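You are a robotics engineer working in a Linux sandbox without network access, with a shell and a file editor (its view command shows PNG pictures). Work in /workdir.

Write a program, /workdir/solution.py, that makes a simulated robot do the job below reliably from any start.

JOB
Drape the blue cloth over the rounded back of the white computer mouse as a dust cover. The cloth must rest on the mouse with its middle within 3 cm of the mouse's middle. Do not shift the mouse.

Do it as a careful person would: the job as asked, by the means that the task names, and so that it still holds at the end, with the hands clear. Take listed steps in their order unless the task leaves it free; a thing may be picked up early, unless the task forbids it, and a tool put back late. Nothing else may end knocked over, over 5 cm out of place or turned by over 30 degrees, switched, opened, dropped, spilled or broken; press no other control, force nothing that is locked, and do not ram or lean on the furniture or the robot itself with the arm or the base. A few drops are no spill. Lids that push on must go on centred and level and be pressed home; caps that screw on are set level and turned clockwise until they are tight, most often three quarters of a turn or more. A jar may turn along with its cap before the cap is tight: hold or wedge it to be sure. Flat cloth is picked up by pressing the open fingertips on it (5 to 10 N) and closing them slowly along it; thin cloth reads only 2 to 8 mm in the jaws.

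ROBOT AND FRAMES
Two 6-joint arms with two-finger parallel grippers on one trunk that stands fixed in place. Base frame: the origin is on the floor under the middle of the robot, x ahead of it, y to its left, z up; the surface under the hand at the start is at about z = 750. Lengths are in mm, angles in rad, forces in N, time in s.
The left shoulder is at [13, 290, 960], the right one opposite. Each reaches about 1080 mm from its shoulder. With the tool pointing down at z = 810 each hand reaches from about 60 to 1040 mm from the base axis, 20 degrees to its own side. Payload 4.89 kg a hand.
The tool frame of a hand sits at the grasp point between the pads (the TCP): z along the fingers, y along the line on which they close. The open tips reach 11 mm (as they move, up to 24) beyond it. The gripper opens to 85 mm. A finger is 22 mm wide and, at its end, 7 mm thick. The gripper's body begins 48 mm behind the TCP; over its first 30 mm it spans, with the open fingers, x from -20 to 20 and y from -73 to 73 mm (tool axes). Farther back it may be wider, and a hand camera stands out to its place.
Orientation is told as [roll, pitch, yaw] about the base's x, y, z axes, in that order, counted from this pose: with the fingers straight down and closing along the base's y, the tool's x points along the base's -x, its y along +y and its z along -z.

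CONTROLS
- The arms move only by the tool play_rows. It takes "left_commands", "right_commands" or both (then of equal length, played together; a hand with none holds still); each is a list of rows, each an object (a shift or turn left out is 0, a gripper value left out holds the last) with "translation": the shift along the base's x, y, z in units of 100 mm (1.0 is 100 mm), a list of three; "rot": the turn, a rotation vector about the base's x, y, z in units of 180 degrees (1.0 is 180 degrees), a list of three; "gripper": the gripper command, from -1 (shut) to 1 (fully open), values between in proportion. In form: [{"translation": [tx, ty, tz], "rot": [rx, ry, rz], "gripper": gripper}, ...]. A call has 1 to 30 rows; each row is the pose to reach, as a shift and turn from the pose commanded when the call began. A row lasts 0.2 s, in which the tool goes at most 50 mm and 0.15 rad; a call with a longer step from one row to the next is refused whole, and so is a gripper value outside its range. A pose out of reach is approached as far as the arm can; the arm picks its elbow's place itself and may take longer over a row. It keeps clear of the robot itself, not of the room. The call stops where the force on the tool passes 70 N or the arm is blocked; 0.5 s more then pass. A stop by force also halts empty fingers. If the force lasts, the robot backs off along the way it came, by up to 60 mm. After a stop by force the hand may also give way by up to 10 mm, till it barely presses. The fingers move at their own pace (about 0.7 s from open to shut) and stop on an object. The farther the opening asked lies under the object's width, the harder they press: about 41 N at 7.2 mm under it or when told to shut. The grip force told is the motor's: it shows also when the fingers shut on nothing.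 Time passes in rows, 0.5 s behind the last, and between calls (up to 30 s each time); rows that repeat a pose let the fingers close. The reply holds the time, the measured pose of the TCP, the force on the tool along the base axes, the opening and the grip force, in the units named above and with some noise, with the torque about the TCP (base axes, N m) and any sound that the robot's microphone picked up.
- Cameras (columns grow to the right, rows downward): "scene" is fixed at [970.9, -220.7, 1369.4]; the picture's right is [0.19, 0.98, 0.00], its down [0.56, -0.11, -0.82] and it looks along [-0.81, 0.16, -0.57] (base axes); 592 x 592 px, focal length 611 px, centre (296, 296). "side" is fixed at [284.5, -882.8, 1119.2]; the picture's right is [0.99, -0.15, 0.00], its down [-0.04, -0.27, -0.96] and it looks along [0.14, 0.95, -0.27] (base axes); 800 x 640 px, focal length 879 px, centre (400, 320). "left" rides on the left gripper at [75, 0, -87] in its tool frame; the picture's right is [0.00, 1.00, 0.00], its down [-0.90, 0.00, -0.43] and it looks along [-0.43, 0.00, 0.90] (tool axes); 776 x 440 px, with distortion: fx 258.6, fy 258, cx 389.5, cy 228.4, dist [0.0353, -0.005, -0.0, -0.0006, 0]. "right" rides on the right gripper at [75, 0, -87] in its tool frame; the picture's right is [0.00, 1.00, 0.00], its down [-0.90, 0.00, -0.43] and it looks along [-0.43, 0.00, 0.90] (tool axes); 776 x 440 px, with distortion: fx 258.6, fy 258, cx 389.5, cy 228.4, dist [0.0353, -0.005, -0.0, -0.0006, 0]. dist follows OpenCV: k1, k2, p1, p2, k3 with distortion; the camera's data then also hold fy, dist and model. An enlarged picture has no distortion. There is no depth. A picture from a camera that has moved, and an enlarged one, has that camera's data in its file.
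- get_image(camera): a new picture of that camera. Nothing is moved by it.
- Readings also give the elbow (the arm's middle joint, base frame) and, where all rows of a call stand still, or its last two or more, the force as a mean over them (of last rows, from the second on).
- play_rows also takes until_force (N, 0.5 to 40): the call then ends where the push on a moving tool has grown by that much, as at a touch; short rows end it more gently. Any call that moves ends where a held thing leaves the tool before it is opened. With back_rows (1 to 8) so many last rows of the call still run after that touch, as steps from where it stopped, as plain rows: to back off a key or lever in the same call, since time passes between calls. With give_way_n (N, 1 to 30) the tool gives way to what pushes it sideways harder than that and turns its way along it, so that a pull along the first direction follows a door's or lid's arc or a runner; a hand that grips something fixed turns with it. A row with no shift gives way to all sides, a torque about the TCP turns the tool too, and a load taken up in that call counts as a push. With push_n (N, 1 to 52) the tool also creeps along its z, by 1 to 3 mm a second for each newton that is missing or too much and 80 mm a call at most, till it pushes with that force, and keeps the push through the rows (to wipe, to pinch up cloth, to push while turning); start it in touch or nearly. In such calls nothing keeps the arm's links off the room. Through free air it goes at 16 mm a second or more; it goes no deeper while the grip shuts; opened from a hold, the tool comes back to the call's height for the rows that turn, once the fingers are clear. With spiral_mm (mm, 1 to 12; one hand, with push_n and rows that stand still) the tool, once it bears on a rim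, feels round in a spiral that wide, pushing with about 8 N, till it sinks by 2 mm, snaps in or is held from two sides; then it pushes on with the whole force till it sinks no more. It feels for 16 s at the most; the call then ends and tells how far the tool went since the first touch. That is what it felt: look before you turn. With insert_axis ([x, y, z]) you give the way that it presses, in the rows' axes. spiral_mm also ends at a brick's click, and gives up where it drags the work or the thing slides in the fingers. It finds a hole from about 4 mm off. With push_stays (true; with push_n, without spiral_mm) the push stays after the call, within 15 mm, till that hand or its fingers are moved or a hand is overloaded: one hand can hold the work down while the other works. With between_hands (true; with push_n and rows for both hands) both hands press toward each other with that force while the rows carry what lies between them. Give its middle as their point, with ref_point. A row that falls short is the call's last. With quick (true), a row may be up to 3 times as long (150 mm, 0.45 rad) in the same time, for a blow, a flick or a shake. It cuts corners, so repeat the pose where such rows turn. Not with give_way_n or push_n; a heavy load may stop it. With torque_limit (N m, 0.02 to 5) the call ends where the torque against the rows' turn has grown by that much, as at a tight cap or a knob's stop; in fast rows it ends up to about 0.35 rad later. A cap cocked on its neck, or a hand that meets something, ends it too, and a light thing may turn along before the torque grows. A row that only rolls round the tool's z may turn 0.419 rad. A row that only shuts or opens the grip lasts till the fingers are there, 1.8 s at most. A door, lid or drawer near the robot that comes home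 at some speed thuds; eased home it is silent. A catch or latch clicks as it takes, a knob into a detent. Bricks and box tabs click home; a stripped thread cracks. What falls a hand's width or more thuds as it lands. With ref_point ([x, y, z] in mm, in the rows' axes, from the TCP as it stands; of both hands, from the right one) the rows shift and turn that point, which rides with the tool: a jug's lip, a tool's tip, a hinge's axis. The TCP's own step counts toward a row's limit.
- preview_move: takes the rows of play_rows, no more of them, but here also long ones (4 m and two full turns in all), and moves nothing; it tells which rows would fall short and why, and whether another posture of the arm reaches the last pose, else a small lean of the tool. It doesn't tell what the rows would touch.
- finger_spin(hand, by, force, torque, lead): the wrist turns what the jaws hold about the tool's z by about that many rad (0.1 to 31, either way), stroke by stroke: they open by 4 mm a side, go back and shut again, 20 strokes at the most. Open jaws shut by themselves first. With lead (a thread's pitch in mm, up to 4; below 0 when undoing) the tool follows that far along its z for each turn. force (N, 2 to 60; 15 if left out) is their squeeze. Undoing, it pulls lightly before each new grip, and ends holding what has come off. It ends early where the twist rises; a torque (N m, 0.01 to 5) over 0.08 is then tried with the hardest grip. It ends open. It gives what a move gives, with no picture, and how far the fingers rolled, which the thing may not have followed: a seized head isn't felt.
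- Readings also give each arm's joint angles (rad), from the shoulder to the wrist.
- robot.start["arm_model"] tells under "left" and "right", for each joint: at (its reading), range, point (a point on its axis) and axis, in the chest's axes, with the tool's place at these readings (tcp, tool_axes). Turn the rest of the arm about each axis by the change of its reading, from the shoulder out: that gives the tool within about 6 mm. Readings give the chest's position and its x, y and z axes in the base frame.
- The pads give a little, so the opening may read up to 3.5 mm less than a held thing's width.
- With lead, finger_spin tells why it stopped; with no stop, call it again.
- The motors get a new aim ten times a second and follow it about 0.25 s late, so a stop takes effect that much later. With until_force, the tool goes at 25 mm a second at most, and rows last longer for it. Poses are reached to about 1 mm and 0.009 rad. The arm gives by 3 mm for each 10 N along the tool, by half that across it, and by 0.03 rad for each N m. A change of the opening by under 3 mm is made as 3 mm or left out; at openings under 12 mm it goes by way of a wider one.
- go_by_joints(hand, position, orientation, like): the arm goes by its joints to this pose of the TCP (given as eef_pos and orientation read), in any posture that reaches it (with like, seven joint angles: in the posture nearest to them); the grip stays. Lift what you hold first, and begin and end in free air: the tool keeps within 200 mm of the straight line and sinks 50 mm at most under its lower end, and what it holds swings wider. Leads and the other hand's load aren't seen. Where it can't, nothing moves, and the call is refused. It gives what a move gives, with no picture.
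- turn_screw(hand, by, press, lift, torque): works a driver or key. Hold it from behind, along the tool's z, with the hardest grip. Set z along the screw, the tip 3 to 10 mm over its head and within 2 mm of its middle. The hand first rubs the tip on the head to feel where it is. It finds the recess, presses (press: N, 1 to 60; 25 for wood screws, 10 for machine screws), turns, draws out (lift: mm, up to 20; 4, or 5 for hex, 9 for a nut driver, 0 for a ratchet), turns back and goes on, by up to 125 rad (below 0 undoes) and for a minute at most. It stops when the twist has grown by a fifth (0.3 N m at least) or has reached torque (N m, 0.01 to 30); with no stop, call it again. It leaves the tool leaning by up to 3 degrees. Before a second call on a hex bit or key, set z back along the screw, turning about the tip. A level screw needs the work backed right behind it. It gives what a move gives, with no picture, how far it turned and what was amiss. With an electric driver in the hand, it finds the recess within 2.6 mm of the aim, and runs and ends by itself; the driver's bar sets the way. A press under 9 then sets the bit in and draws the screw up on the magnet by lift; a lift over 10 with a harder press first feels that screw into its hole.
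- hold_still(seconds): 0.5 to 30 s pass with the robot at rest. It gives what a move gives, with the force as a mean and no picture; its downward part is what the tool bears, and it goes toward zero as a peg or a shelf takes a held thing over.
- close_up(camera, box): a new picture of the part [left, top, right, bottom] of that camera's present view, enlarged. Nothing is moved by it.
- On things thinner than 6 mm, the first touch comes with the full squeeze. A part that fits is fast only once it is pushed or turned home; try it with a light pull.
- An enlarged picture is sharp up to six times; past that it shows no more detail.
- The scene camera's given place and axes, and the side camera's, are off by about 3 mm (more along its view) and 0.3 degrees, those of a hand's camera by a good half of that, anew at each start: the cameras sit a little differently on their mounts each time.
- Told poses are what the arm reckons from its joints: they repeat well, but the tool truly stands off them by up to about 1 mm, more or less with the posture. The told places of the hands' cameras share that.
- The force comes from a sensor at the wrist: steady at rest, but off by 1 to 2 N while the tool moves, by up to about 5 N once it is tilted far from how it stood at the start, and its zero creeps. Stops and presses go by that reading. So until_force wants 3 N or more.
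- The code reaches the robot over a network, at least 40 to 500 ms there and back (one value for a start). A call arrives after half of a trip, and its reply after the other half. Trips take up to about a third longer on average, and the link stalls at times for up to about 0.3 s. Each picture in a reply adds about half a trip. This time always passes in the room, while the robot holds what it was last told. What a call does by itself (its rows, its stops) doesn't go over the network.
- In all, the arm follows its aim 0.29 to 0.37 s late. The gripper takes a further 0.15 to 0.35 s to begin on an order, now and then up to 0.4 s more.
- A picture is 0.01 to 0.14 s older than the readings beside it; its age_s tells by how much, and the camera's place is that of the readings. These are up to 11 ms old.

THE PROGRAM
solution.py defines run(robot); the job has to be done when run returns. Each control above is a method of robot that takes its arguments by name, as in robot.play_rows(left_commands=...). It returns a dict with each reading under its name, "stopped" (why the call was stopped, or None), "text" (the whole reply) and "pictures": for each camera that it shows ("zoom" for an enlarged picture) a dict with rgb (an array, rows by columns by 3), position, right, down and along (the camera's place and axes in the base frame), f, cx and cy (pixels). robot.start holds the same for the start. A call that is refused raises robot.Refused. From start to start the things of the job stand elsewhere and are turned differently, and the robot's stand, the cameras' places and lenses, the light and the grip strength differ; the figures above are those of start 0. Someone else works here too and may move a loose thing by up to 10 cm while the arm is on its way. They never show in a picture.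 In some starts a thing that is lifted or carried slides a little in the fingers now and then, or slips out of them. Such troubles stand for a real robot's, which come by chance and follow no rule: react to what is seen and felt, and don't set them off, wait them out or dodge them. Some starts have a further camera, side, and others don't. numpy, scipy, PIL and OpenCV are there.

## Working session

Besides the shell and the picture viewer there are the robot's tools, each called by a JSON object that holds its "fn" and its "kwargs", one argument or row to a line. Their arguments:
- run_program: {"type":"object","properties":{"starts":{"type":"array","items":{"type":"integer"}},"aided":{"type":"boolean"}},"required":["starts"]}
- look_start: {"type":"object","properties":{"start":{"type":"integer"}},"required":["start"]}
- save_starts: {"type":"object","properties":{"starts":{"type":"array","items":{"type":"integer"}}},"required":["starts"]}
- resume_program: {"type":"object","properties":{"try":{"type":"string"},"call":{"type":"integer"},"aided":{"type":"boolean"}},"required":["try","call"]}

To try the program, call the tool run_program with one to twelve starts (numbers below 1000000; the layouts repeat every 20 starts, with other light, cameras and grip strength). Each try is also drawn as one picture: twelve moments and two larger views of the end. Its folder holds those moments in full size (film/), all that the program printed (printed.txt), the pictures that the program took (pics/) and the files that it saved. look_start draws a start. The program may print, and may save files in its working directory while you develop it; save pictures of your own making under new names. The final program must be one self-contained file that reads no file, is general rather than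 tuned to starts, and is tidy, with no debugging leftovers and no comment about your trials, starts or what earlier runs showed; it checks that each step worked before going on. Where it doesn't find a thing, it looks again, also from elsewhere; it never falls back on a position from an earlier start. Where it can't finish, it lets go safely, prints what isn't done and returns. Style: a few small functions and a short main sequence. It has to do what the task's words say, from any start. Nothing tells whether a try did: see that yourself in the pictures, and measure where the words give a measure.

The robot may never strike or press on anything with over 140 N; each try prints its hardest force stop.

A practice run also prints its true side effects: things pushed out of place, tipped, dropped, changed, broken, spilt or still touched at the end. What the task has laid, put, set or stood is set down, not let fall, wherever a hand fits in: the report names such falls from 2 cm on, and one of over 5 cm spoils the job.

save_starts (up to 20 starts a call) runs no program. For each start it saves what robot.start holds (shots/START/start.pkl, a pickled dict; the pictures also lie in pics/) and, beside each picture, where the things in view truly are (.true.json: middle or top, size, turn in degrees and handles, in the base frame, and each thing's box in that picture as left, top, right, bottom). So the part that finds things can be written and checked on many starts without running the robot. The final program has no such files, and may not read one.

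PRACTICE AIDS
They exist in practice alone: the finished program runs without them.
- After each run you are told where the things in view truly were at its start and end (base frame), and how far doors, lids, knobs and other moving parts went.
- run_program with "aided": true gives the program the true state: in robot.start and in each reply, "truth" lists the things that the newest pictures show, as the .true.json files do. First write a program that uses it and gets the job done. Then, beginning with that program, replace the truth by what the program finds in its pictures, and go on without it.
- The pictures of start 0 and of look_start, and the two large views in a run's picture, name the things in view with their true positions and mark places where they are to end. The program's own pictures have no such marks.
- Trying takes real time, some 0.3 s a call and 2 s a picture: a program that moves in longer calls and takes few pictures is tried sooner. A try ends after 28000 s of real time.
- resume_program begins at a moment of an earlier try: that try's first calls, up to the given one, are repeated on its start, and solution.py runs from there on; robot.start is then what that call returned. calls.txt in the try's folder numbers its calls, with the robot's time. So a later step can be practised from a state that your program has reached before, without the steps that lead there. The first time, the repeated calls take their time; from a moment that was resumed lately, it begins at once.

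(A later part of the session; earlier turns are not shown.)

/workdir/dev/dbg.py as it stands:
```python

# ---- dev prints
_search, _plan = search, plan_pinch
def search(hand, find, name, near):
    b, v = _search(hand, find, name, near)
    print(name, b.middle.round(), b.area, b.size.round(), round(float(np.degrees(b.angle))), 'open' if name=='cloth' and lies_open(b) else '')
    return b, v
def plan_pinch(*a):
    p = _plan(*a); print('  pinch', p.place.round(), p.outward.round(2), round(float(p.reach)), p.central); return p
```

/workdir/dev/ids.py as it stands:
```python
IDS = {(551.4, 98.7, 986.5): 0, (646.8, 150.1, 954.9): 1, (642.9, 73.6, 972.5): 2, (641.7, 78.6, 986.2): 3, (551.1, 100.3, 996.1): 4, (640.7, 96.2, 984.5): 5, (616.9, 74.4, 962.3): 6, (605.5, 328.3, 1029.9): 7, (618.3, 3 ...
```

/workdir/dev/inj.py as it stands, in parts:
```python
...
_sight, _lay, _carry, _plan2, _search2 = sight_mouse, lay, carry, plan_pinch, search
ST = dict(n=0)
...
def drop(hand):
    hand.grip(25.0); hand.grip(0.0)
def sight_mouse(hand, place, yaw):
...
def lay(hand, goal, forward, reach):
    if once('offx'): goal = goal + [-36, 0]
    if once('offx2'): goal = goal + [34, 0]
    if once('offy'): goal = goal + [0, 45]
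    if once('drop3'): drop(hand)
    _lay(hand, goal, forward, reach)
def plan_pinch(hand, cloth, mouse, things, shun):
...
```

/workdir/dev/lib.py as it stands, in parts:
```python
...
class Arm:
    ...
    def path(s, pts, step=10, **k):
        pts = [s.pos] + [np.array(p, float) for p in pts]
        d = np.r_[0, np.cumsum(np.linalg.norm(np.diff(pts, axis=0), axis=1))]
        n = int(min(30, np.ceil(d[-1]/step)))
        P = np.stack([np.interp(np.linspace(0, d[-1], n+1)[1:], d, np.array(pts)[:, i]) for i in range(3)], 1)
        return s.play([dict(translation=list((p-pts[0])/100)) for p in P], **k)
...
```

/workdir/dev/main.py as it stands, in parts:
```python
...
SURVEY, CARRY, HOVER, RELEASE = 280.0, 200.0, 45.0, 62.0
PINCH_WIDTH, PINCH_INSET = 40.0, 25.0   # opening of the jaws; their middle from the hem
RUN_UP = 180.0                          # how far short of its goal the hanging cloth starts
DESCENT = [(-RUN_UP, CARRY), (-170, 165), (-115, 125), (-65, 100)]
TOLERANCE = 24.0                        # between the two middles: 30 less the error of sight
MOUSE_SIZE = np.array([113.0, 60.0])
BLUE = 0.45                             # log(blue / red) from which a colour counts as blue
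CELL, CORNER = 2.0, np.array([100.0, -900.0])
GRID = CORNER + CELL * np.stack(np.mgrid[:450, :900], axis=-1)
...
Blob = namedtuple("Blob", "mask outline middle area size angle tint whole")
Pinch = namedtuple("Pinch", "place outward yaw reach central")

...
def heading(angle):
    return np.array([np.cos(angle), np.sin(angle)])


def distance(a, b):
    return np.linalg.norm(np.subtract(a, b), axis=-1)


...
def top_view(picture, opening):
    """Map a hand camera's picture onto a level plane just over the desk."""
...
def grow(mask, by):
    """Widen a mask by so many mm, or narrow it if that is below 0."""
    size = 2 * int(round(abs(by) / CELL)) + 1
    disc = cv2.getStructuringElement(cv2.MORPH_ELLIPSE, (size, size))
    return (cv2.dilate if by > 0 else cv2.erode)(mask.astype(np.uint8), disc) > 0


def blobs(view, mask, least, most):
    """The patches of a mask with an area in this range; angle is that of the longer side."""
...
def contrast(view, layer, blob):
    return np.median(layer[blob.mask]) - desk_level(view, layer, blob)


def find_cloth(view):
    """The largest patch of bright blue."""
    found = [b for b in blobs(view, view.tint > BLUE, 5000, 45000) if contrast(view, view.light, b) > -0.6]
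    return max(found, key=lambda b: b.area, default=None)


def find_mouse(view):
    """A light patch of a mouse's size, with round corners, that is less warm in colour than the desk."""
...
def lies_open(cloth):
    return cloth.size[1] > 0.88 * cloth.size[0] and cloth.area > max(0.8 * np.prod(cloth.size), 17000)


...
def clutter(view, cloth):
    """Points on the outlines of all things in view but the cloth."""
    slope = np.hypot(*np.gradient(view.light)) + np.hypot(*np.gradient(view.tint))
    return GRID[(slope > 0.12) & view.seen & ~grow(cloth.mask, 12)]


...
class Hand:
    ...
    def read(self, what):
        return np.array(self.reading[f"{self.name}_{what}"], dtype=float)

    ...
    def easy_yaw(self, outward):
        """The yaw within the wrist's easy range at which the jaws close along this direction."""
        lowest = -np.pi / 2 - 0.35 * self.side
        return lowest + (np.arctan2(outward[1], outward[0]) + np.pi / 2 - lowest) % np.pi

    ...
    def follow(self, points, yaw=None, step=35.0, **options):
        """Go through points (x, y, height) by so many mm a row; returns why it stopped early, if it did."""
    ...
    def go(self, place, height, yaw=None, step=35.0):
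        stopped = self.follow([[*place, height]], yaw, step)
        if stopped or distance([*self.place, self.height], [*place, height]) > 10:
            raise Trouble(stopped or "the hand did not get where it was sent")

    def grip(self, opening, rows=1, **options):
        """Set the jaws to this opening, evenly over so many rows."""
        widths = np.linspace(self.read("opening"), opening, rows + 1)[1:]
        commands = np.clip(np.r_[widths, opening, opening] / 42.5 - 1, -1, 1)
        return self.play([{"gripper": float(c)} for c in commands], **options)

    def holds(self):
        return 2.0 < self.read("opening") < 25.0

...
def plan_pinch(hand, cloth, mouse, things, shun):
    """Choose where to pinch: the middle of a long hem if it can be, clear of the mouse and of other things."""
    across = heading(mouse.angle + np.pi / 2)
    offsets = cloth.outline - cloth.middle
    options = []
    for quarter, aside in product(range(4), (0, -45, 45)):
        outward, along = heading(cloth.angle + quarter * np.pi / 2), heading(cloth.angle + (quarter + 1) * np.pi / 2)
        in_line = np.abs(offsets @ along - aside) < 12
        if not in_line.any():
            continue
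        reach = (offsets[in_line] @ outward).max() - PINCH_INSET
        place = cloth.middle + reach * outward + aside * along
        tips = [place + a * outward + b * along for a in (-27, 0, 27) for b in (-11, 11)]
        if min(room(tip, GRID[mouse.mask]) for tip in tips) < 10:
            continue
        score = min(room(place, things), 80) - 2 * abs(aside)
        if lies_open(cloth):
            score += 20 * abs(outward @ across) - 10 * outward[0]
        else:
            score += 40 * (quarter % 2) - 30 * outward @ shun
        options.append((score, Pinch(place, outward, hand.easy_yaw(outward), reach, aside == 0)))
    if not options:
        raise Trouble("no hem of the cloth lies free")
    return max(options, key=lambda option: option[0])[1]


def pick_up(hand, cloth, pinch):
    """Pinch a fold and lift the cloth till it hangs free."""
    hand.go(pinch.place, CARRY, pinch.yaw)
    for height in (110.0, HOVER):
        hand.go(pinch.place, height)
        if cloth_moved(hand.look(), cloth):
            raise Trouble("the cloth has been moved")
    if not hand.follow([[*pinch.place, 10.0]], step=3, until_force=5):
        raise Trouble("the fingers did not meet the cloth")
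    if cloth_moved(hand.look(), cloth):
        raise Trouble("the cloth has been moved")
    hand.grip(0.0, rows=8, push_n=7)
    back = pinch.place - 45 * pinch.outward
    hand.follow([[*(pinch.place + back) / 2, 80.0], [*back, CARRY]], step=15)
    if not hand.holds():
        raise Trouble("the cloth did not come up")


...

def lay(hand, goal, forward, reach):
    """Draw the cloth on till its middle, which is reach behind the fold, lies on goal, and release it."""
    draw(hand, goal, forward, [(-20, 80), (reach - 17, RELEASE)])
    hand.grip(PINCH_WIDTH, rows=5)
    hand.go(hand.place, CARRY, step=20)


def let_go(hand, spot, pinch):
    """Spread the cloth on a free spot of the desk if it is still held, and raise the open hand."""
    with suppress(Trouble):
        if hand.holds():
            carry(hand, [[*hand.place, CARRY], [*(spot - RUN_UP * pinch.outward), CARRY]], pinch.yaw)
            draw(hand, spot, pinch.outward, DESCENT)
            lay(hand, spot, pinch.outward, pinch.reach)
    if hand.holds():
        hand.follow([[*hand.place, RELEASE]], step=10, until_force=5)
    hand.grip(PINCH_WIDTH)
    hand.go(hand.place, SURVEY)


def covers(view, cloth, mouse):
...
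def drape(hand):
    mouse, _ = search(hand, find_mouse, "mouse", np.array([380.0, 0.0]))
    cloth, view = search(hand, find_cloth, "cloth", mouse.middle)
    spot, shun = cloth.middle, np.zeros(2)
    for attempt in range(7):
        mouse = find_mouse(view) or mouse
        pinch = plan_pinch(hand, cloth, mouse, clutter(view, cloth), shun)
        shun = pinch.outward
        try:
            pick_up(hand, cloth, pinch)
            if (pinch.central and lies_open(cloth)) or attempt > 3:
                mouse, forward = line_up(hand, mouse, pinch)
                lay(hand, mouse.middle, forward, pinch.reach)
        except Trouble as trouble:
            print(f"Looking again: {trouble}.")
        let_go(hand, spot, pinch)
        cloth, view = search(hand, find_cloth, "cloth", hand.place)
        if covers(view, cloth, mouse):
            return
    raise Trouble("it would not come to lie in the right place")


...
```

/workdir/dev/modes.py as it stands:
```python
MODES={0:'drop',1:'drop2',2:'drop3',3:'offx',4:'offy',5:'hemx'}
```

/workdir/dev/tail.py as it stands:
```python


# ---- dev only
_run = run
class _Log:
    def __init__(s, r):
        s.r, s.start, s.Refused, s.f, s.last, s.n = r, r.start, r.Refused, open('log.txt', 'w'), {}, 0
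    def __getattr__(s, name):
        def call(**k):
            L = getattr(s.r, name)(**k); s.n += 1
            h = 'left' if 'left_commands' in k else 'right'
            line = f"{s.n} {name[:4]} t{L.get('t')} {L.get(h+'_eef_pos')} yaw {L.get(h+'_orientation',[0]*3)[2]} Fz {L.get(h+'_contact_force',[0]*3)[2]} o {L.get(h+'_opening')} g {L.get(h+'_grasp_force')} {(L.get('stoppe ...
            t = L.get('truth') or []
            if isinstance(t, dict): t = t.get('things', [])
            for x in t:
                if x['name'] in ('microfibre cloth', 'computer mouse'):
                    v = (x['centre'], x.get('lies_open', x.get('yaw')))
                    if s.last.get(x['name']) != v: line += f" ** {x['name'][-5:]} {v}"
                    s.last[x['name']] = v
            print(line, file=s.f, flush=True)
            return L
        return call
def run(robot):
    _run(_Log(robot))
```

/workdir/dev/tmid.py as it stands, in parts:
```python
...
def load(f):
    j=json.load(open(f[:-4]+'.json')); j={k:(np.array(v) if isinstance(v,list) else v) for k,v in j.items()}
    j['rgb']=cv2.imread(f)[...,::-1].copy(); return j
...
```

View /workdir/dev/s.png

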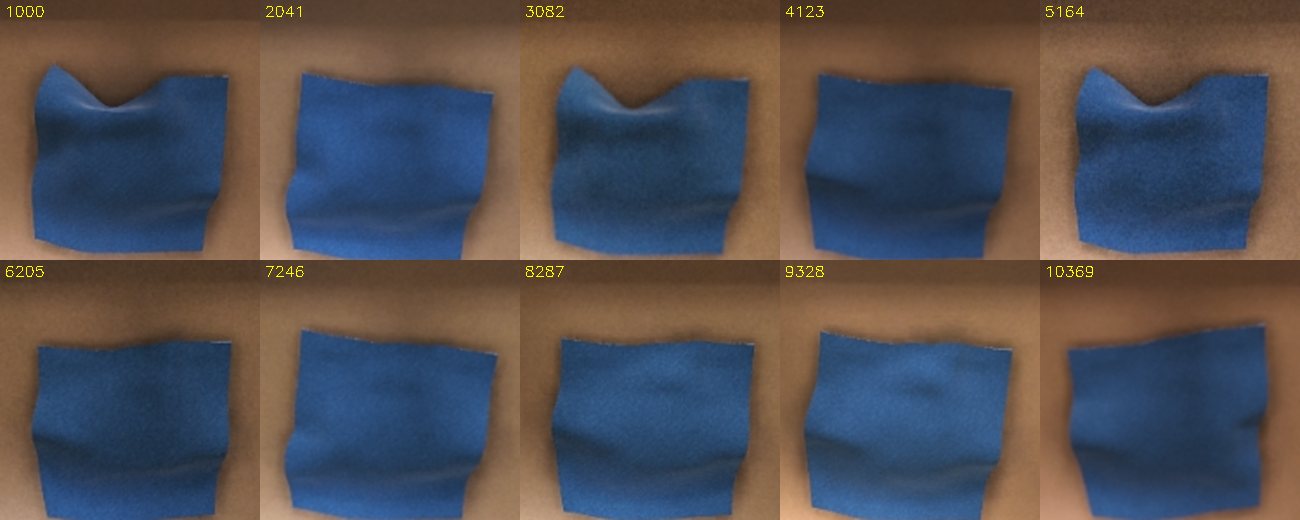

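{"fn": "save_starts", "kwargs": {
  "starts": [200,201,202,203,204,205,206,207,208,209,210,211,212,213,214,215,216,217,218,219]
}}

```text
shots/200: start.pkl, pics/000_scene.true.json, pics/000_right.true.json, pics/000_left.true.json, pics/000_side.true.json
shots/201: start.pkl, pics/000_scene.true.json, pics/000_right.true.json, pics/000_left.true.json, pics/000_side.true.json
shots/202: start.pkl, pics/000_scene.true.json, pics/000_right.true.json, pics/000_left.true.json, pics/000_side.true.json
shots/203: start.pkl, pics/000_scene.true.json, pics/000_right.true.json, pics/000_left.true.json, pics/000_side.true.json
shots/204: start.pkl, pics/000_scene.true.json, pics/000_right.true.json, pics/000_left.true.json, pics/000_side.true.json
shots/205: start.pkl, pics/000_scene.true.json, pics/000_right.true.json, pics/000_left.true.json, pics/000_side.true.json
shots/206: start.pkl, pics/000_scene.true.json, pics/000_right.true.json, pics/000_left.true.json, pics/000_side.true.json
shots/207: start.pkl, pics/000_scene.true.json, pics/000_right.true.json, pics/000_left.true.json, pics/000_side.true.json
shots/208: start.pkl, pics/000_scene.true.json, pics/000_right.true.json, pics/000_left.true.json, pics/000_side.true.json
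shots/209: start.pkl, pics/000_scene.true.json, pics/000_right.true.json, pics/000_left.true.json, pics/000_side.true.json
shots/210: start.pkl, pics/000_scene.true.json, pics/000_right.true.json, pics/000_left.true.json, pics/000_side.true.json
shots/211: start.pkl, pics/000_scene.true.json, pics/000_right.true.json, pics/000_left.true.json, pics/000_side.true.json
shots/212: start.pkl, pics/000_scene.true.json, pics/000_right.true.json, pics/000_left.true.json, pics/000_side.true.json
shots/213: start.pkl, pics/000_scene.true.json, pics/000_right.true.json, pics/000_left.true.json, pics/000_side.true.json
shots/214: start.pkl, pics/000_scene.true.json, pics/000_right.true.json, pics/000_left.true.json, pics/000_side.true.json
shots/215: start.pkl, pics/000_scene.true.json, pics/000_right.true.json, pics/000_left.true.json, pics/000_side.true.json
shots/216: start.pkl, pics/000_scene.true.json, pics/000_right.true.json, pics/000_left.true.json, pics/000_side.true.json
shots/217: start.pkl, pics/000_scene.true.json, pics/000_right.true.json, pics/000_left.true.json, pics/000_side.true.json
shots/218: start.pkl, pics/000_scene.true.json, pics/000_right.true.json, pics/000_left.true.json, pics/000_side.true.json
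shots/219: start.pkl, pics/000_scene.true.json, pics/000_right.true.json, pics/000_left.true.json, pics/000_side.true.json
```

{"fn": "save_starts", "kwargs": {
  "starts": [300,301,302,303,304,305,306,307,308,309,310,311,312,313,314,315,316,317,318,319]
}}

```text
shots/300: start.pkl, pics/000_scene.true.json, pics/000_right.true.json, pics/000_left.true.json, pics/000_side.true.json
shots/301: start.pkl, pics/000_scene.true.json, pics/000_right.true.json, pics/000_left.true.json, pics/000_side.true.json
shots/302: start.pkl, pics/000_scene.true.json, pics/000_right.true.json, pics/000_left.true.json, pics/000_side.true.json
shots/303: start.pkl, pics/000_scene.true.json, pics/000_right.true.json, pics/000_left.true.json, pics/000_side.true.json
shots/304: start.pkl, pics/000_scene.true.json, pics/000_right.true.json, pics/000_left.true.json, pics/000_side.true.json
shots/305: start.pkl, pics/000_scene.true.json, pics/000_right.true.json, pics/000_left.true.json, pics/000_side.true.json
shots/306: start.pkl, pics/000_scene.true.json, pics/000_right.true.json, pics/000_left.true.json, pics/000_side.true.json
shots/307: start.pkl, pics/000_scene.true.json, pics/000_right.true.json, pics/000_left.true.json, pics/000_side.true.json
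shots/308: start.pkl, pics/000_scene.true.json, pics/000_right.true.json, pics/000_left.true.json, pics/000_side.true.json
shots/309: start.pkl, pics/000_scene.true.json, pics/000_right.true.json, pics/000_left.true.json, pics/000_side.true.json
shots/310: start.pkl, pics/000_scene.true.json, pics/000_right.true.json, pics/000_left.true.json, pics/000_side.true.json
shots/311: start.pkl, pics/000_scene.true.json, pics/000_right.true.json, pics/000_left.true.json, pics/000_side.true.json
shots/312: start.pkl, pics/000_scene.true.json, pics/000_right.true.json, pics/000_left.true.json, pics/000_side.true.json
shots/313: start.pkl, pics/000_scene.true.json, pics/000_right.true.json, pics/000_left.true.json, pics/000_side.true.json
shots/314: start.pkl, pics/000_scene.true.json, pics/000_right.true.json, pics/000_left.true.json, pics/000_side.true.json
shots/315: start.pkl, pics/000_scene.true.json, pics/000_right.true.json, pics/000_left.true.json, pics/000_side.true.json
shots/316: start.pkl, pics/000_scene.true.json, pics/000_right.true.json, pics/000_left.true.json, pics/000_side.true.json
shots/317: start.pkl, pics/000_scene.true.json, pics/000_right.true.json, pics/000_left.true.json, pics/000_side.true.json
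shots/318: start.pkl, pics/000_scene.true.json, pics/000_right.true.json, pics/000_left.true.json, pics/000_side.true.json
shots/319: start.pkl, pics/000_scene.true.json, pics/000_right.true.json, pics/000_left.true.json, pics/000_side.true.json
```

{"fn": "save_starts", "kwargs": {
  "starts": [400,401,402,403,404,405,406,407,408,409,410,411,412,413,414,415,416,417,418,419]
}}

```text
shots/400: start.pkl, pics/000_scene.true.json, pics/000_right.true.json, pics/000_left.true.json, pics/000_side.true.json
shots/401: start.pkl, pics/000_scene.true.json, pics/000_right.true.json, pics/000_left.true.json, pics/000_side.true.json
shots/402: start.pkl, pics/000_scene.true.json, pics/000_right.true.json, pics/000_left.true.json, pics/000_side.true.json
shots/403: start.pkl, pics/000_scene.true.json, pics/000_right.true.json, pics/000_left.true.json, pics/000_side.true.json
shots/404: start.pkl, pics/000_scene.true.json, pics/000_right.true.json, pics/000_left.true.json, pics/000_side.true.json
shots/405: start.pkl, pics/000_scene.true.json, pics/000_right.true.json, pics/000_left.true.json, pics/000_side.true.json
shots/406: start.pkl, pics/000_scene.true.json, pics/000_right.true.json, pics/000_left.true.json, pics/000_side.true.json
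shots/407: start.pkl, pics/000_scene.true.json, pics/000_right.true.json, pics/000_left.true.json, pics/000_side.true.json
shots/408: start.pkl, pics/000_scene.true.json, pics/000_right.true.json, pics/000_left.true.json, pics/000_side.true.json
shots/409: start.pkl, pics/000_scene.true.json, pics/000_right.true.json, pics/000_left.true.json, pics/000_side.true.json
shots/410: start.pkl, pics/000_scene.true.json, pics/000_right.true.json, pics/000_left.true.json, pics/000_side.true.json
shots/411: start.pkl, pics/000_scene.true.json, pics/000_right.true.json, pics/000_left.true.json, pics/000_side.true.json
shots/412: start.pkl, pics/000_scene.true.json, pics/000_right.true.json, pics/000_left.true.json, pics/000_side.true.json
shots/413: start.pkl, pics/000_scene.true.json, pics/000_right.true.json, pics/000_left.true.json, pics/000_side.true.json
shots/414: start.pkl, pics/000_scene.true.json, pics/000_right.true.json, pics/000_left.true.json, pics/000_side.true.json
shots/415: start.pkl, pics/000_scene.true.json, pics/000_right.true.json, pics/000_left.true.json, pics/000_side.true.json
shots/416: start.pkl, pics/000_scene.true.json, pics/000_right.true.json, pics/000_left.true.json, pics/000_side.true.json
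shots/417: start.pkl, pics/000_scene.true.json, pics/000_right.true.json, pics/000_left.true.json, pics/000_side.true.json
shots/418: start.pkl, pics/000_scene.true.json, pics/000_right.true.json, pics/000_left.true.json, pics/000_side.true.json
shots/419: start.pkl, pics/000_scene.true.json, pics/000_right.true.json, pics/000_left.true.json, pics/000_side.true.json
```

```bash
cd /workdir; cat > dev/tcol.py <<'E'
import sys, glob, json, pickle
sys.path.insert(0,'dev')
from main import *
R=[]; miss=[]; n=[0,0]
for d in sorted(glob.glob('shots/*'), key=lambda d:int(d[6:])):
    S=pickle.load(open(d+'/start.pkl','rb'))
    T={}
    for f in glob.glob(d+'/pics/*.true.json'):
        for t in json.load(open(f))['things']: T[t['name']]=t
    c,m=np.array(T['microfibre cloth']['centre'][:2]),np.array(T['computer mouse']['centre'][:2])
    for h in ('left','right'):
        p=S['pictures'][h]; v=top_view(p,85)
        C,M=find_cloth(v),find_mouse(v)
        cm=distance(GRID,c)<55; mm=distance(GRID,m)<22; dm=(distance(GRID,m)<95)&(distance(GRID,m)>75)&v.seen
        f=lambda k:np.median(v.tint[k]) if v.seen[k].all() and k.any() else np.nan
        R.append([f(cm),np.percentile(v.tint[cm],2) if v.seen[cm].all() else np.nan,f(mm),f(dm), contrast(v,v.light,C) if C else np.nan, contrast(v,v.light,M) if M else np.nan, contrast(v,v.tint,M) if M else np.nan])
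        if v.seen[distance(GRID,c)<110].all():
            n[0]+=1
            if C is None or distance(C.middle,c)>9 or not lies_open(C): miss.append((d,h,'cloth',C and (C.middle-c).round(),C and C.size.round(), round(distance(c,p['position'][:2]))))
        if v.seen[distance(GRID,m)<70].all() and distance(m,p['position'][:2])<330:
            n[1]+=1
            if M is None or distance(M.middle,m)>9: miss.append((d,h,'mouse',M and (M.middle-m).round(), round(distance(m,p['position'][:2])), round(p['position'][2])))
        elif M and distance(M.middle,m)>30: miss.append((d,h,'FALSE',M.middle.round()))
R=np.array(R)
for k,name in enumerate('cloth cloth2% mouse desk clothL mouseL mouseT'.split()): print(name, np.nanpercentile(R[:,k],[0,5,50,95,100]).round(2), np.isfinite(R[:,k]).sum())
print(n, len(miss)); [print(x) for x in miss[:30]]
E
python dev/tcol.py
```

```text
cloth [0.78 0.8  0.91 0.96 0.97] 16
cloth2% [0.65 0.66 0.77 0.88 0.9 ] 16
mouse [0.05 0.05 0.1  0.1  0.11] 3
desk [-0.62 -0.56 -0.5  -0.44 -0.43] 86
clothL [-0.44 -0.38 -0.26 -0.15  0.81] 102
mouseL [0.11 0.13 0.31 0.39 0.4 ] 3
mouseT [0.57 0.58 0.61 0.65 0.66] 3
[2, 0] 1
('shots/11', 'right', 'FALSE', array([ 516., -758.]))
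```

```bash
cd /workdir; cat > dev/tcol2.py <<'E'
import sys, glob
sys.path.insert(0,'dev')
from main import *
from tmid import load
from multiprocessing import Pool
def one(f):
    p=load(f)
    if p['position'][2]<1030: return None
    v=top_view(p,40 if p['position'][2]>1100 else 6)
    bl=[(b.area,contrast(v,v.light,b),*b.middle,b.whole) for b in blobs(v,v.tint>BLUE,3000,45000)]
    M=find_mouse(v); k=0
    if M:
        k=sum(1 for level in np.arange(-0.55,0.3,0.05) for b in blobs(v,(v.tint>level)&(v.tint<BLUE),4500,8500) if b.whole and 0.8<b.area/np.prod(b.size+CELL)<0.94 and np.abs(b.size-MOUSE_SIZE).max()<11)
    return f,p['position'][2],bl,M and (*M.middle,*M.size,M.tint,contrast(v,v.tint,M),contrast(v,v.light,M),M.area/np.prod(M.size+CELL),k)
fs=[f for f in sorted(glob.glob('runs/01[0-2]*/pics/*_right.png')) if '000_right' not in f]
R=[r for r in Pool(6).map(one,fs) if r]
B=np.array([b for r in R if r[1]>1100 for b in r[2]],float)
np.set_printoptions(suppress=True,precision=2,linewidth=150)
near=(B[:,3]>-400)&(B[:,2]>200)
print('cloth light', np.percentile(B[near,1],[0,5,50,95,100]), 'area',B[near,0].min()); print('other blue', B[~near][:8], len(B[~near]))
M=np.array([r[3] for r in R if r[3]]); print(np.percentile(M,[0,5,50,95,100],axis=0), len(M))
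E
nproc; python dev/tcol2.py
```

```text
2
cloth light [-0.37 -0.31 -0.16 -0.07  0.01] area 4884.0
other blue [[3492.     -0.38  570.09 -557.16    1.  ]
 [3676.     -0.4   565.42 -561.66    1.  ]
 [3640.     -0.18  572.69 -561.23    0.  ]
 [4692.     -0.44  571.03 -564.5     1.  ]
 [3852.     -0.41  567.46 -557.26    1.  ]
 [3528.     -0.4   567.75 -558.77    1.  ]
 [4136.     -0.44  567.79 -559.47    1.  ]
 [4016.     -0.44  567.49 -560.05    1.  ]] 23
[[344.93  36.35 110.    58.    -0.04   0.56   0.17   0.83   7.  ]
 [346.42  37.98 112.    58.    -0.03   0.57   0.21   0.88   8.  ]
 [349.46  40.13 114.    60.     0.06   0.62   0.29   0.9   10.  ]
 [351.91 139.52 116.    62.     0.15   0.63   0.38   0.91  11.  ]
 [353.09 140.91 116.    62.     0.15   0.64   0.4    0.91  15.  ]] 103
```

```bash
cd /workdir; python - <<'E'
s=open('dev/main.py').read()
s=s.replace('''PINCH_WIDTH, PINCH_INSET = 40.0, 25.0   # opening of the jaws; their middle from the hem
''','''PINCH_WIDTH, PINCH_INSET = 40.0, 25.0   # opening of the jaws; their middle from the hem
FINE_WIDTH, FINE_INSET = 26.0, 22.0     # the same for taking only the top layer of a folded cloth
''')
s=s.replace('"place outward yaw reach central"','"place outward yaw width reach central"')
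s=s.replace('''    """Points on the outlines of all things in view but the cloth."""''','''    """Points on the outlines of other things, and on creases of the cloth."""''')
s=s.replace('''    return GRID[(slope > 0.12) & view.seen & ~grow(cloth.mask, 12)]''','''    hem = grow(cloth.mask, 12) & ~grow(cloth.mask, -10)
    return GRID[(slope > 0.12) & view.seen & ~hem]''')
s=s.replace('''    offsets = cloth.outline - cloth.middle
''','''    width, inset = (PINCH_WIDTH, PINCH_INSET) if lies_open(cloth) else (FINE_WIDTH, FINE_INSET)
    offsets = cloth.outline - cloth.middle
''')
s=s.replace('.max() - PINCH_INSET','.max() - inset').replace('for a in (-27, 0, 27)','for a in (-width / 2 - 7, 0, width / 2 + 7)')
s=s.replace('hand.easy_yaw(outward), reach, aside == 0','hand.easy_yaw(outward), width, reach, aside == 0')
s=s.replace('score += 40 * (quarter % 2) - 30 * outward @ shun','score += 20 * (quarter % 2) - 20 * outward @ shun')
s=s.replace('''    hand.go(pinch.place, CARRY, pinch.yaw)
''','''    hand.grip(pinch.width)
    hand.go(pinch.place, CARRY, pinch.yaw)
''')
s=s.replace('return 2.0 < self.read("opening") < 25.0','return 2.0 < self.read("opening") < 20.0')
s=s.replace('''def lay(hand, goal, forward, reach):''','''def lay(hand, goal, forward, reach, height):''').replace('(reach - 17, RELEASE)])','(reach - 17, height)])')
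s=s.replace('lay(hand, spot, pinch.outward, pinch.reach)','lay(hand, spot, pinch.outward, pinch.reach, HOVER)').replace('lay(hand, mouse.middle, forward, pinch.reach)','lay(hand, mouse.middle, forward, pinch.reach, RELEASE)')
s=s.replace('range(7)','range(10)').replace('attempt > 3','attempt > 6')
s=s.replace('''        hand.go(hand.place, SURVEY)
        hand.grip(PINCH_WIDTH)
        drape''','''        hand.go(hand.place, SURVEY)
        drape''')
open('dev/main.py','w').write(s)
s=open('dev/inj.py').read()
s=s.replace('def lay(hand, goal, forward, reach):','def lay(hand, goal, forward, reach, h):').replace('_lay(hand, goal, forward, reach)','_lay(hand, goal, forward, reach, h)').replace('hand.grip(25.0)','hand.grip(25.0, rows=4)')
open('dev/inj.py','w').write(s)
E
echo "MODES={0:'drop',1:'drop2',2:'drop3',3:'drop',4:'drop2',5:'drop3'}" > dev/modes.py
cat dev/ids.py dev/modes.py dev/main.py dev/dbg.py dev/inj.py dev/tail.py > solution.py; python -c "import solution"
```

```text
(no output)
```

{"fn": "run_program", "kwargs": {
  "starts": [0,1,2,4],
  "aided": true
}}

```text
start 0: the program ran to its end; ended at 200 s after 88 calls; force stops 0; side effects: none; picture: runs/016_start0/film.png
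truly, at the start (base frame, mm): microfibre cloth middle [404.0, -212.0, 753.0], its own corners [[316.0, -150.0, 757.0], [342.0, -295.0, 753.0], [487.0, -272.0, 756.0], [461.0, -127.0, 753.0]], 100% lying open; computer mouse middle [350.0, 40.0, 762.0], turned -90.0 degrees; fisheye lens middle [651.0, -42.0, 835.0], turned -90.0 degrees; focus ring middle [651.0, -42.0, 824.0], turned to 60.0 degrees (shut 0.0, open 120.0); camera antenna middle [638.0, -50.0, 817.0], turned to 1.3 degrees (shut 0.0, open 90.0); right arrow key middle [614.0, 176.0, 759.0], slid to -0.0 (shut 0.0, open 2.0); down arrow key middle [602.0, 191.0, 759.0], slid to -0.0 (shut 0.0, open 2.0); up arrow key middle [610.0, 195.0, 759.0], slid to -0.0 (shut 0.0, open 2.0); left arrow key middle [598.0, 210.0, 759.0], slid to -0.0 (shut 0.0, open 2.0); right shift key middle [626.0, 195.0, 759.0], slid to -0.0 (shut 0.0, open 2.0); door camera middle [651.0, -42.0, 792.0], turned -152.0 degrees; right control key middle [590.0, 227.0, 759.0], slid to -0.0 (shut 0.0, open 2.0); enter key middle [645.0, 198.0, 759.0], slid to -0.0 (shut 0.0, open 2.0); slash key middle [613.0, 223.0, 759.0], slid to -0.0 (shut 0.0, open 2.0); quote key middle [634.0, 222.0, 759.0], slid to -0.0 (shut 0.0, open 2.0); full-stop key middle [605.0, 240.0, 759.0], slid to -0.0 (shut 0.0, open 2.0)
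truly, at the end (base frame, mm): microfibre cloth middle [345.0, 39.0, 764.0], its own corners [[284.0, 122.0, 756.0], [268.0, -24.0, 753.0], [410.0, -35.0, 753.0], [417.0, 96.0, 753.0]], 89% lying open; computer mouse middle [350.0, 40.0, 762.0], turned -90.0 degrees; left mouse button middle [362.0, 10.0, 763.0], turned to -0.0 degrees (shut 0.0, open 2.0); scroll wheel middle [350.0, 4.0, 764.0], turned to 0.0 degrees (shut 0.0, open 360.0); right mouse button middle [338.0, 10.0, 763.0], turned to -0.0 degrees (shut 0.0, open 2.0); left control key middle [504.0, 408.0, 759.0], slid to -0.0 (shut 0.0, open 2.0); function key middle [512.0, 391.0, 759.0], slid to -0.0 (shut 0.0, open 2.0); left shift key middle [526.0, 405.0, 759.0], slid to -0.0 (shut 0.0, open 2.0); caps lock key middle [541.0, 418.0, 759.0], slid to -0.0 (shut 0.0, open 2.0); carton lid middle [515.0, 600.0, 761.0], turned -96.0 degrees; menu key middle [520.0, 374.0, 759.0], slid to -0.0 (shut 0.0, open 2.0); tab key middle [557.0, 428.0, 759.0], slid to -0.0 (shut 0.0, open 2.0); letter z key middle [539.0, 377.0, 759.0], slid to -0.0 (shut 0.0, open 2.0); backtick key middle [572.0, 441.0, 759.0], slid to -0.0 (shut 0.0, open 2.0); letter a key middle [552.0, 394.0, 759.0], slid to -0.0 (shut 0.0, open 2.0); letter q key middle [568.0, 407.0, 759.0], slid to -0.0 (shut 0.0, open 2.0)
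truly, parts that move: focus ring turns from 0 (shut) to 120 (open) degrees: 60 at the start, 60 to 60 on the way, 60 at the end; camera antenna turns from 0 (shut) to 90 (open) degrees: 1.3 at the start, 1.3 to 1.3 on the way, 1.3 at the end; right arrow key slides from 0 (shut) to 2 (open) mm: -0 at the start, -0 to -0 on the way, -0 at the end; down arrow key slides from 0 (shut) to 2 (open) mm: -0 at the start, -0 to -0 on the way, -0 at the end; up arrow key slides from 0 (shut) to 2 (open) mm: -0 at the start, -0 to -0 on the way, -0 at the end; left arrow key slides from 0 (shut) to 2 (open) mm: -0 at the start, -0 to -0 on the way, -0 at the end; right shift key slides from 0 (shut) to 2 (open) mm: -0 at the start, -0 to -0 on the way, -0 at the end; right control key slides from 0 (shut) to 2 (open) mm: -0 at the start, -0 to -0 on the way, -0 at the end
mouse [348.  42.] 6372.0 [112.  60.] 90 
cloth [ 402. -210.] 21368.0 [151. 151.] 9 open
  pinch [ 354. -218.] [-0.99 -0.16] 49 True
  INJECT drop
Looking again: the cloth slipped out.
cloth [ 446. -121.] 8032.0 [156.  62.] 95 
  pinch [ 449. -121.] [1.   0.09] 3 True
cloth [ 386. -202.] 8820.0 [154.  75.] 77 
  pinch [ 373. -199.] [-0.98  0.22] 13 True
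cloth [ 473. -226.] 19132.0 [151. 149.] 81 open
  pinch [ 517. -233.] [ 0.99 -0.16] 44 True
cloth [340.  40.] 18460.0 [152. 140.] 85 open
Done: the cloth lies over the mouse.

start 1: the program ran to its end; ended at 213 s after 108 calls; force stops 0; side effects: none; picture: runs/016_start1/film.png
truly, at the start (base frame, mm): microfibre cloth middle [404.0, -212.0, 753.0], its own corners [[316.0, -150.0, 757.0], [342.0, -295.0, 753.0], [487.0, -272.0, 756.0], [461.0, -127.0, 753.0]], 100% lying open; computer mouse middle [350.0, 40.0, 762.0], turned -90.0 degrees; plastic grass middle [785.0, 255.0, 830.0], turned -73.0 degrees; right arrow key middle [614.0, 176.0, 759.0], slid to -0.0 (shut 0.0, open 2.0); enter key middle [645.0, 199.0, 759.0], slid to -0.0 (shut 0.0, open 2.0); right shift key middle [626.0, 195.0, 759.0], slid to -0.0 (shut 0.0, open 2.0); backslash key middle [665.0, 200.0, 759.0], slid to -0.0 (shut 0.0, open 2.0); up arrow key middle [610.0, 195.0, 759.0], slid to -0.0 (shut 0.0, open 2.0); down arrow key middle [602.0, 191.0, 759.0], slid to -0.0 (shut 0.0, open 2.0); close-bracket key middle [657.0, 217.0, 759.0], slid to -0.0 (shut 0.0, open 2.0); backspace key middle [681.0, 213.0, 759.0], slid to -0.0 (shut 0.0, open 2.0); quote key middle [634.0, 222.0, 759.0], slid to -0.0 (shut 0.0, open 2.0); left arrow key middle [598.0, 210.0, 759.0], slid to -0.0 (shut 0.0, open 2.0); slash key middle [613.0, 223.0, 759.0], slid to -0.0 (shut 0.0, open 2.0); open-bracket key middle [649.0, 235.0, 759.0], slid to -0.0 (shut 0.0, open 2.0); delete key middle [700.0, 217.0, 759.0], slid to -0.0 (shut 0.0, open 2.0)
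truly, at the end (base frame, mm): microfibre cloth middle [352.0, 41.0, 764.0], its own corners [[423.0, -30.0, 754.0], [431.0, 95.0, 753.0], [291.0, 118.0, 755.0], [282.0, -28.0, 753.0]], 89% lying open; computer mouse middle [350.0, 40.0, 762.0], turned -90.0 degrees; left mouse button middle [362.0, 11.0, 763.0], turned to -0.0 degrees (shut 0.0, open 2.0); right mouse button middle [338.0, 10.0, 763.0], turned to -0.0 degrees (shut 0.0, open 2.0); left control key middle [504.0, 408.0, 759.0], slid to -0.0 (shut 0.0, open 2.0); function key middle [512.0, 391.0, 759.0], slid to -0.0 (shut 0.0, open 2.0); left shift key middle [526.0, 406.0, 759.0], slid to -0.0 (shut 0.0, open 2.0); caps lock key middle [541.0, 418.0, 759.0], slid to -0.0 (shut 0.0, open 2.0); carton lid middle [515.0, 600.0, 761.0], turned -96.0 degrees; menu key middle [520.0, 374.0, 759.0], slid to -0.0 (shut 0.0, open 2.0); tab key middle [557.0, 428.0, 759.0], slid to -0.0 (shut 0.0, open 2.0); letter z key middle [539.0, 378.0, 759.0], slid to -0.0 (shut 0.0, open 2.0); backtick key middle [572.0, 441.0, 759.0], slid to -0.0 (shut 0.0, open 2.0); letter a key middle [552.0, 394.0, 759.0], slid to -0.0 (shut 0.0, open 2.0); letter q key middle [567.0, 407.0, 759.0], slid to -0.0 (shut 0.0, open 2.0); left alt key middle [529.0, 354.0, 759.0], slid to -0.0 (shut 0.0, open 2.0)
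truly, parts that move: right arrow key slides from 0 (shut) to 2 (open) mm: -0 at the start, -0 to -0 on the way, -0 at the end; enter key slides from 0 (shut) to 2 (open) mm: -0 at the start, -0 to -0 on the way, -0 at the end; right shift key slides from 0 (shut) to 2 (open) mm: -0 at the start, -0 to -0 on the way, -0 at the end; backslash key slides from 0 (shut) to 2 (open) mm: -0 at the start, -0 to -0 on the way, -0 at the end; up arrow key slides from 0 (shut) to 2 (open) mm: -0 at the start, -0 to -0 on the way, -0 at the end; down arrow key slides from 0 (shut) to 2 (open) mm: -0 at the start, -0 to -0 on the way, -0 at the end; close-bracket key slides from 0 (shut) to 2 (open) mm: -0 at the start, -0 to -0 on the way, -0 at the end; backspace key slides from 0 (shut) to 2 (open) mm: -0 at the start, -0 to -0 on the way, -0 at the end
mouse [352.  40.] 6388.0 [112.  60.] 90 
cloth [ 405. -212.] 21000.0 [150. 149.] 9 open
  pinch [ 357. -220.] [-0.99 -0.16] 48 True
  INJECT drop2
Looking again: the cloth slipped out.
cloth [542.  34.] 7072.0 [156.  62.] 92 
  pinch [540.  34.] [1.   0.03] -2 True
cloth [ 380. -199.] 6368.0 [151.  52.] 83 
  pinch [ 375. -198.] [-0.99  0.12] 6 True
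cloth [ 438. -224.] 11920.0 [145. 119.] 117 
  pinch [ 462. -213.] [0.89 0.45] 26 True
cloth [ 372. -218.] 20776.0 [150. 148.] 28 open
  pinch [ 330. -241.] [-0.88 -0.47] 47 True
cloth [348.  40.] 17876.0 [150. 141.] 87 open
Done: the cloth lies over the mouse.

start 2: the program ran to its end; ended at 145 s after 72 calls; force stops 0; side effects: none; picture: runs/016_start2/film.png
truly, at the start (base frame, mm): microfibre cloth middle [404.0, -212.0, 753.0], its own corners [[316.0, -150.0, 757.0], [342.0, -295.0, 753.0], [487.0, -272.0, 756.0], [461.0, -127.0, 753.0]], 100% lying open; computer mouse middle [350.0, 40.0, 762.0], turned -90.0 degrees; fisheye lens middle [651.0, -42.0, 835.0], turned -90.0 degrees; focus ring middle [651.0, -42.0, 824.0], turned to 60.0 degrees (shut 0.0, open 120.0); camera antenna middle [638.0, -50.0, 817.0], turned to 1.3 degrees (shut 0.0, open 90.0); door camera middle [651.0, -42.0, 792.0], turned -152.0 degrees; rear cover middle [651.0, -42.0, 768.0], turned -152.0 degrees; right arrow key middle [614.0, 176.0, 759.0], slid to -0.0 (shut 0.0, open 2.0); right shift key middle [626.0, 195.0, 759.0], slid to -0.0 (shut 0.0, open 2.0); down arrow key middle [602.0, 191.0, 759.0], slid to -0.0 (shut 0.0, open 2.0); enter key middle [645.0, 198.0, 759.0], slid to -0.0 (shut 0.0, open 2.0); up arrow key middle [610.0, 195.0, 759.0], slid to -0.0 (shut 0.0, open 2.0); backslash key middle [666.0, 200.0, 759.0], slid to -0.0 (shut 0.0, open 2.0); left arrow key middle [598.0, 210.0, 759.0], slid to -0.0 (shut 0.0, open 2.0); backspace key middle [681.0, 213.0, 759.0], slid to -0.0 (shut 0.0, open 2.0); close-bracket key middle [657.0, 217.0, 759.0], slid to -0.0 (shut 0.0, open 2.0)
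truly, at the end (base frame, mm): microfibre cloth middle [356.0, 36.0, 761.0], its own corners [[294.0, 118.0, 754.0], [277.0, -22.0, 753.0], [414.0, -45.0, 756.0], [429.0, 101.0, 753.0]], 96% lying open; computer mouse middle [350.0, 40.0, 762.0], turned -90.0 degrees; scroll wheel middle [350.0, 4.0, 764.0], turned to 0.0 degrees (shut 0.0, open 360.0); right mouse button middle [338.0, 10.0, 763.0], turned to -0.0 degrees (shut 0.0, open 2.0); left mouse button middle [362.0, 10.0, 763.0], turned to -0.0 degrees (shut 0.0, open 2.0); left control key middle [504.0, 408.0, 759.0], slid to -0.0 (shut 0.0, open 2.0); function key middle [512.0, 391.0, 759.0], slid to -0.0 (shut 0.0, open 2.0); left shift key middle [526.0, 405.0, 759.0], slid to -0.0 (shut 0.0, open 2.0); caps lock key middle [541.0, 418.0, 759.0], slid to -0.0 (shut 0.0, open 2.0); carton lid middle [515.0, 600.0, 761.0], turned -96.0 degrees; menu key middle [520.0, 374.0, 759.0], slid to -0.0 (shut 0.0, open 2.0); tab key middle [557.0, 428.0, 759.0], slid to -0.0 (shut 0.0, open 2.0); letter z key middle [539.0, 377.0, 759.0], slid to -0.0 (shut 0.0, open 2.0); backtick key middle [572.0, 441.0, 759.0], slid to -0.0 (shut 0.0, open 2.0); letter a key middle [552.0, 394.0, 759.0], slid to -0.0 (shut 0.0, open 2.0); letter q key middle [568.0, 407.0, 759.0], slid to -0.0 (shut 0.0, open 2.0)
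truly, parts that move: focus ring turns from 0 (shut) to 120 (open) degrees: 60 at the start, 60 to 60 on the way, 60 at the end; camera antenna turns from 0 (shut) to 90 (open) degrees: 1.3 at the start, 1.3 to 1.3 on the way, 1.3 at the end; right arrow key slides from 0 (shut) to 2 (open) mm: -0 at the start, -0 to -0 on the way, -0 at the end; right shift key slides from 0 (shut) to 2 (open) mm: -0 at the start, -0 to -0 on the way, -0 at the end; down arrow key slides from 0 (shut) to 2 (open) mm: -0 at the start, -0 to -0 on the way, -0 at the end; enter key slides from 0 (shut) to 2 (open) mm: -0 at the start, -0 to -0 on the way, -0 at the end; up arrow key slides from 0 (shut) to 2 (open) mm: -0 at the start, -0 to -0 on the way, -0 at the end; backslash key slides from 0 (shut) to 2 (open) mm: -0 at the start, -0 to -0 on the way, -0 at the end
mouse [349.  39.] 6584.0 [114.  62.] 90 
cloth [ 402. -213.] 21496.0 [151. 150.] 9 open
  pinch [ 354. -221.] [-0.99 -0.16] 49 True
  INJECT drop3
Looking again: the cloth slipped out.
cloth [437.  32.] 12404.0 [154.  88.] 84 
  pinch [459.  30.] [ 0.99 -0.11] 23 True
cloth [ 367. -204.] 21308.0 [151. 150.] 83 open
  pinch [ 319. -198.] [-0.99  0.12] 48 True
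cloth [354.  36.] 19772.0 [153. 142.] 84 open
Done: the cloth lies over the mouse.

start 4: the program ran to its end; ended at 259 s after 127 calls; force stops 0; side effects: none; picture: runs/016_start4/film.png
truly, at the start (base frame, mm): microfibre cloth middle [404.0, -212.0, 753.0], its own corners [[316.0, -150.0, 757.0], [342.0, -295.0, 753.0], [487.0, -272.0, 756.0], [461.0, -127.0, 753.0]], 100% lying open; computer mouse middle [350.0, 40.0, 762.0], turned -90.0 degrees; fisheye lens middle [651.0, -42.0, 835.0], turned -90.0 degrees; focus ring middle [651.0, -42.0, 824.0], turned to 60.0 degrees (shut 0.0, open 120.0); camera antenna middle [638.0, -50.0, 817.0], turned to 1.3 degrees (shut 0.0, open 90.0); power bank button middle [576.0, -584.0, 773.0], slid to -0.0 (shut 0.0, open 2.0); power bank middle [571.0, -556.0, 761.0], turned -20.0 degrees; right arrow key middle [614.0, 176.0, 759.0], slid to -0.0 (shut 0.0, open 2.0); down arrow key middle [602.0, 191.0, 759.0], slid to -0.0 (shut 0.0, open 2.0); up arrow key middle [610.0, 195.0, 759.0], slid to -0.0 (shut 0.0, open 2.0); left arrow key middle [598.0, 210.0, 759.0], slid to -0.0 (shut 0.0, open 2.0); right shift key middle [626.0, 195.0, 759.0], slid to -0.0 (shut 0.0, open 2.0); door camera middle [651.0, -42.0, 792.0], turned -152.0 degrees; right control key middle [590.0, 227.0, 759.0], slid to -0.0 (shut 0.0, open 2.0); enter key middle [645.0, 198.0, 759.0], slid to -0.0 (shut 0.0, open 2.0); slash key middle [613.0, 223.0, 759.0], slid to -0.0 (shut 0.0, open 2.0)
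truly, at the end (base frame, mm): microfibre cloth middle [345.0, 40.0, 764.0], its own corners [[275.0, 114.0, 755.0], [271.0, -16.0, 753.0], [406.0, -38.0, 754.0], [415.0, 107.0, 753.0]], 90% lying open; computer mouse middle [350.0, 40.0, 762.0], turned -90.0 degrees; right mouse button middle [338.0, 10.0, 763.0], turned to -0.0 degrees (shut 0.0, open 2.0); left mouse button middle [362.0, 10.0, 763.0], turned to -0.0 degrees (shut 0.0, open 2.0); left control key middle [504.0, 408.0, 759.0], slid to -0.0 (shut 0.0, open 2.0); function key middle [512.0, 391.0, 759.0], slid to -0.0 (shut 0.0, open 2.0); left shift key middle [526.0, 405.0, 759.0], slid to -0.0 (shut 0.0, open 2.0); caps lock key middle [541.0, 418.0, 759.0], slid to -0.0 (shut 0.0, open 2.0); carton lid middle [515.0, 600.0, 761.0], turned -96.0 degrees; menu key middle [520.0, 374.0, 759.0], slid to -0.0 (shut 0.0, open 2.0); tab key middle [557.0, 428.0, 759.0], slid to -0.0 (shut 0.0, open 2.0); letter z key middle [539.0, 377.0, 759.0], slid to -0.0 (shut 0.0, open 2.0); backtick key middle [572.0, 441.0, 759.0], slid to -0.0 (shut 0.0, open 2.0); letter a key middle [552.0, 394.0, 759.0], slid to -0.0 (shut 0.0, open 2.0); letter q key middle [568.0, 407.0, 759.0], slid to -0.0 (shut 0.0, open 2.0); left alt key middle [529.0, 354.0, 759.0], slid to -0.0 (shut 0.0, open 2.0)
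truly, parts that move: focus ring turns from 0 (shut) to 120 (open) degrees: 60 at the start, 60 to 60 on the way, 60 at the end; camera antenna turns from 0 (shut) to 90 (open) degrees: 1.3 at the start, 1.3 to 1.3 on the way, 1.3 at the end; power bank button slides from 0 (shut) to 2 (open) mm: -0 at the start, -0 to -0 on the way, -0 at the end; right arrow key slides from 0 (shut) to 2 (open) mm: -0 at the start, -0 to -0 on the way, -0 at the end; down arrow key slides from 0 (shut) to 2 (open) mm: -0 at the start, -0 to -0 on the way, -0 at the end; up arrow key slides from 0 (shut) to 2 (open) mm: -0 at the start, -0 to -0 on the way, -0 at the end; left arrow key slides from 0 (shut) to 2 (open) mm: -0 at the start, -0 to -0 on the way, -0 at the end; right shift key slides from 0 (shut) to 2 (open) mm: -0 at the start, -0 to -0 on the way, -0 at the end
mouse [350.  39.] 6464.0 [114.  60.] 90 
cloth [ 403. -213.] 21692.0 [153. 150.] 8 open
  pinch [ 354. -220.] [-0.99 -0.14] 50 True
  INJECT drop2
Looking again: the cloth slipped out.
cloth [534.  32.] 7776.0 [158.  74.] 90 
  pinch [532.  32.] [ 1. -0.] -2 True
cloth [ 392. -211.] 9492.0 [148.  85.] 84 
  pinch [ 377. -210.] [-1.   0.1] 15 True
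cloth [ 418. -215.] 15320.0 [151. 131.] 76 
  pinch [ 461. -226.] [ 0.97 -0.25] 45 True
cloth [ 376. -226.] 17476.0 [154. 144.] 105 
  pinch [ 337. -236.] [-0.97 -0.26] 40 True
cloth [ 422. -212.] 21248.0 [150. 150.] 90 open
  pinch [ 375. -212.] [-1.  0.] 47 True
cloth [348.  40.] 18816.0 [152. 141.] 88 open
Done: the cloth lies over the mouse.
```

```bash
cd /workdir; cat >> dev/inj.py <<'E'
_pick = pick_up
def relocate(hand, m, d, turn):
    yaw = hand.easy_yaw(heading(m.angle + np.pi / 2)); p = m.middle + [0, 12]
    hand.grip(80); hand.go(p, 100, yaw); hand.go(p, 24, step=10); hand.grip(52, rows=4)
    hand.go(p, 45, step=5); hand.go(p + d, 45, yaw + turn, step=15); hand.follow([[*(p + d), 20]], step=3, until_force=4)
    hand.grip(80); hand.go(hand.place, CARRY)
def pick_up(hand, cloth, pinch):
    if isinstance(ST['mode'], tuple) and not ST.get('done'):
        ST['done'] = True
        m, _ = _search(hand, find_mouse, 'mouse', np.array([380., 0.]))
        relocate(hand, m, np.array(ST['mode'][:2], float), ST['mode'][2]); print('  INJECT', ST['mode'])
    _pick(hand, cloth, pinch)
E
echo "MODES={6:(85,-55,0.2),9:(-70,70,-0.5),11:(100,0,-0.3),12:'midmove',13:'clothmove',14:'hemy'}" > dev/modes.py
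cat dev/ids.py dev/modes.py dev/main.py dev/dbg.py dev/inj.py dev/tail.py > solution.py; python -c "import solution"
```

```text
(no output)
```

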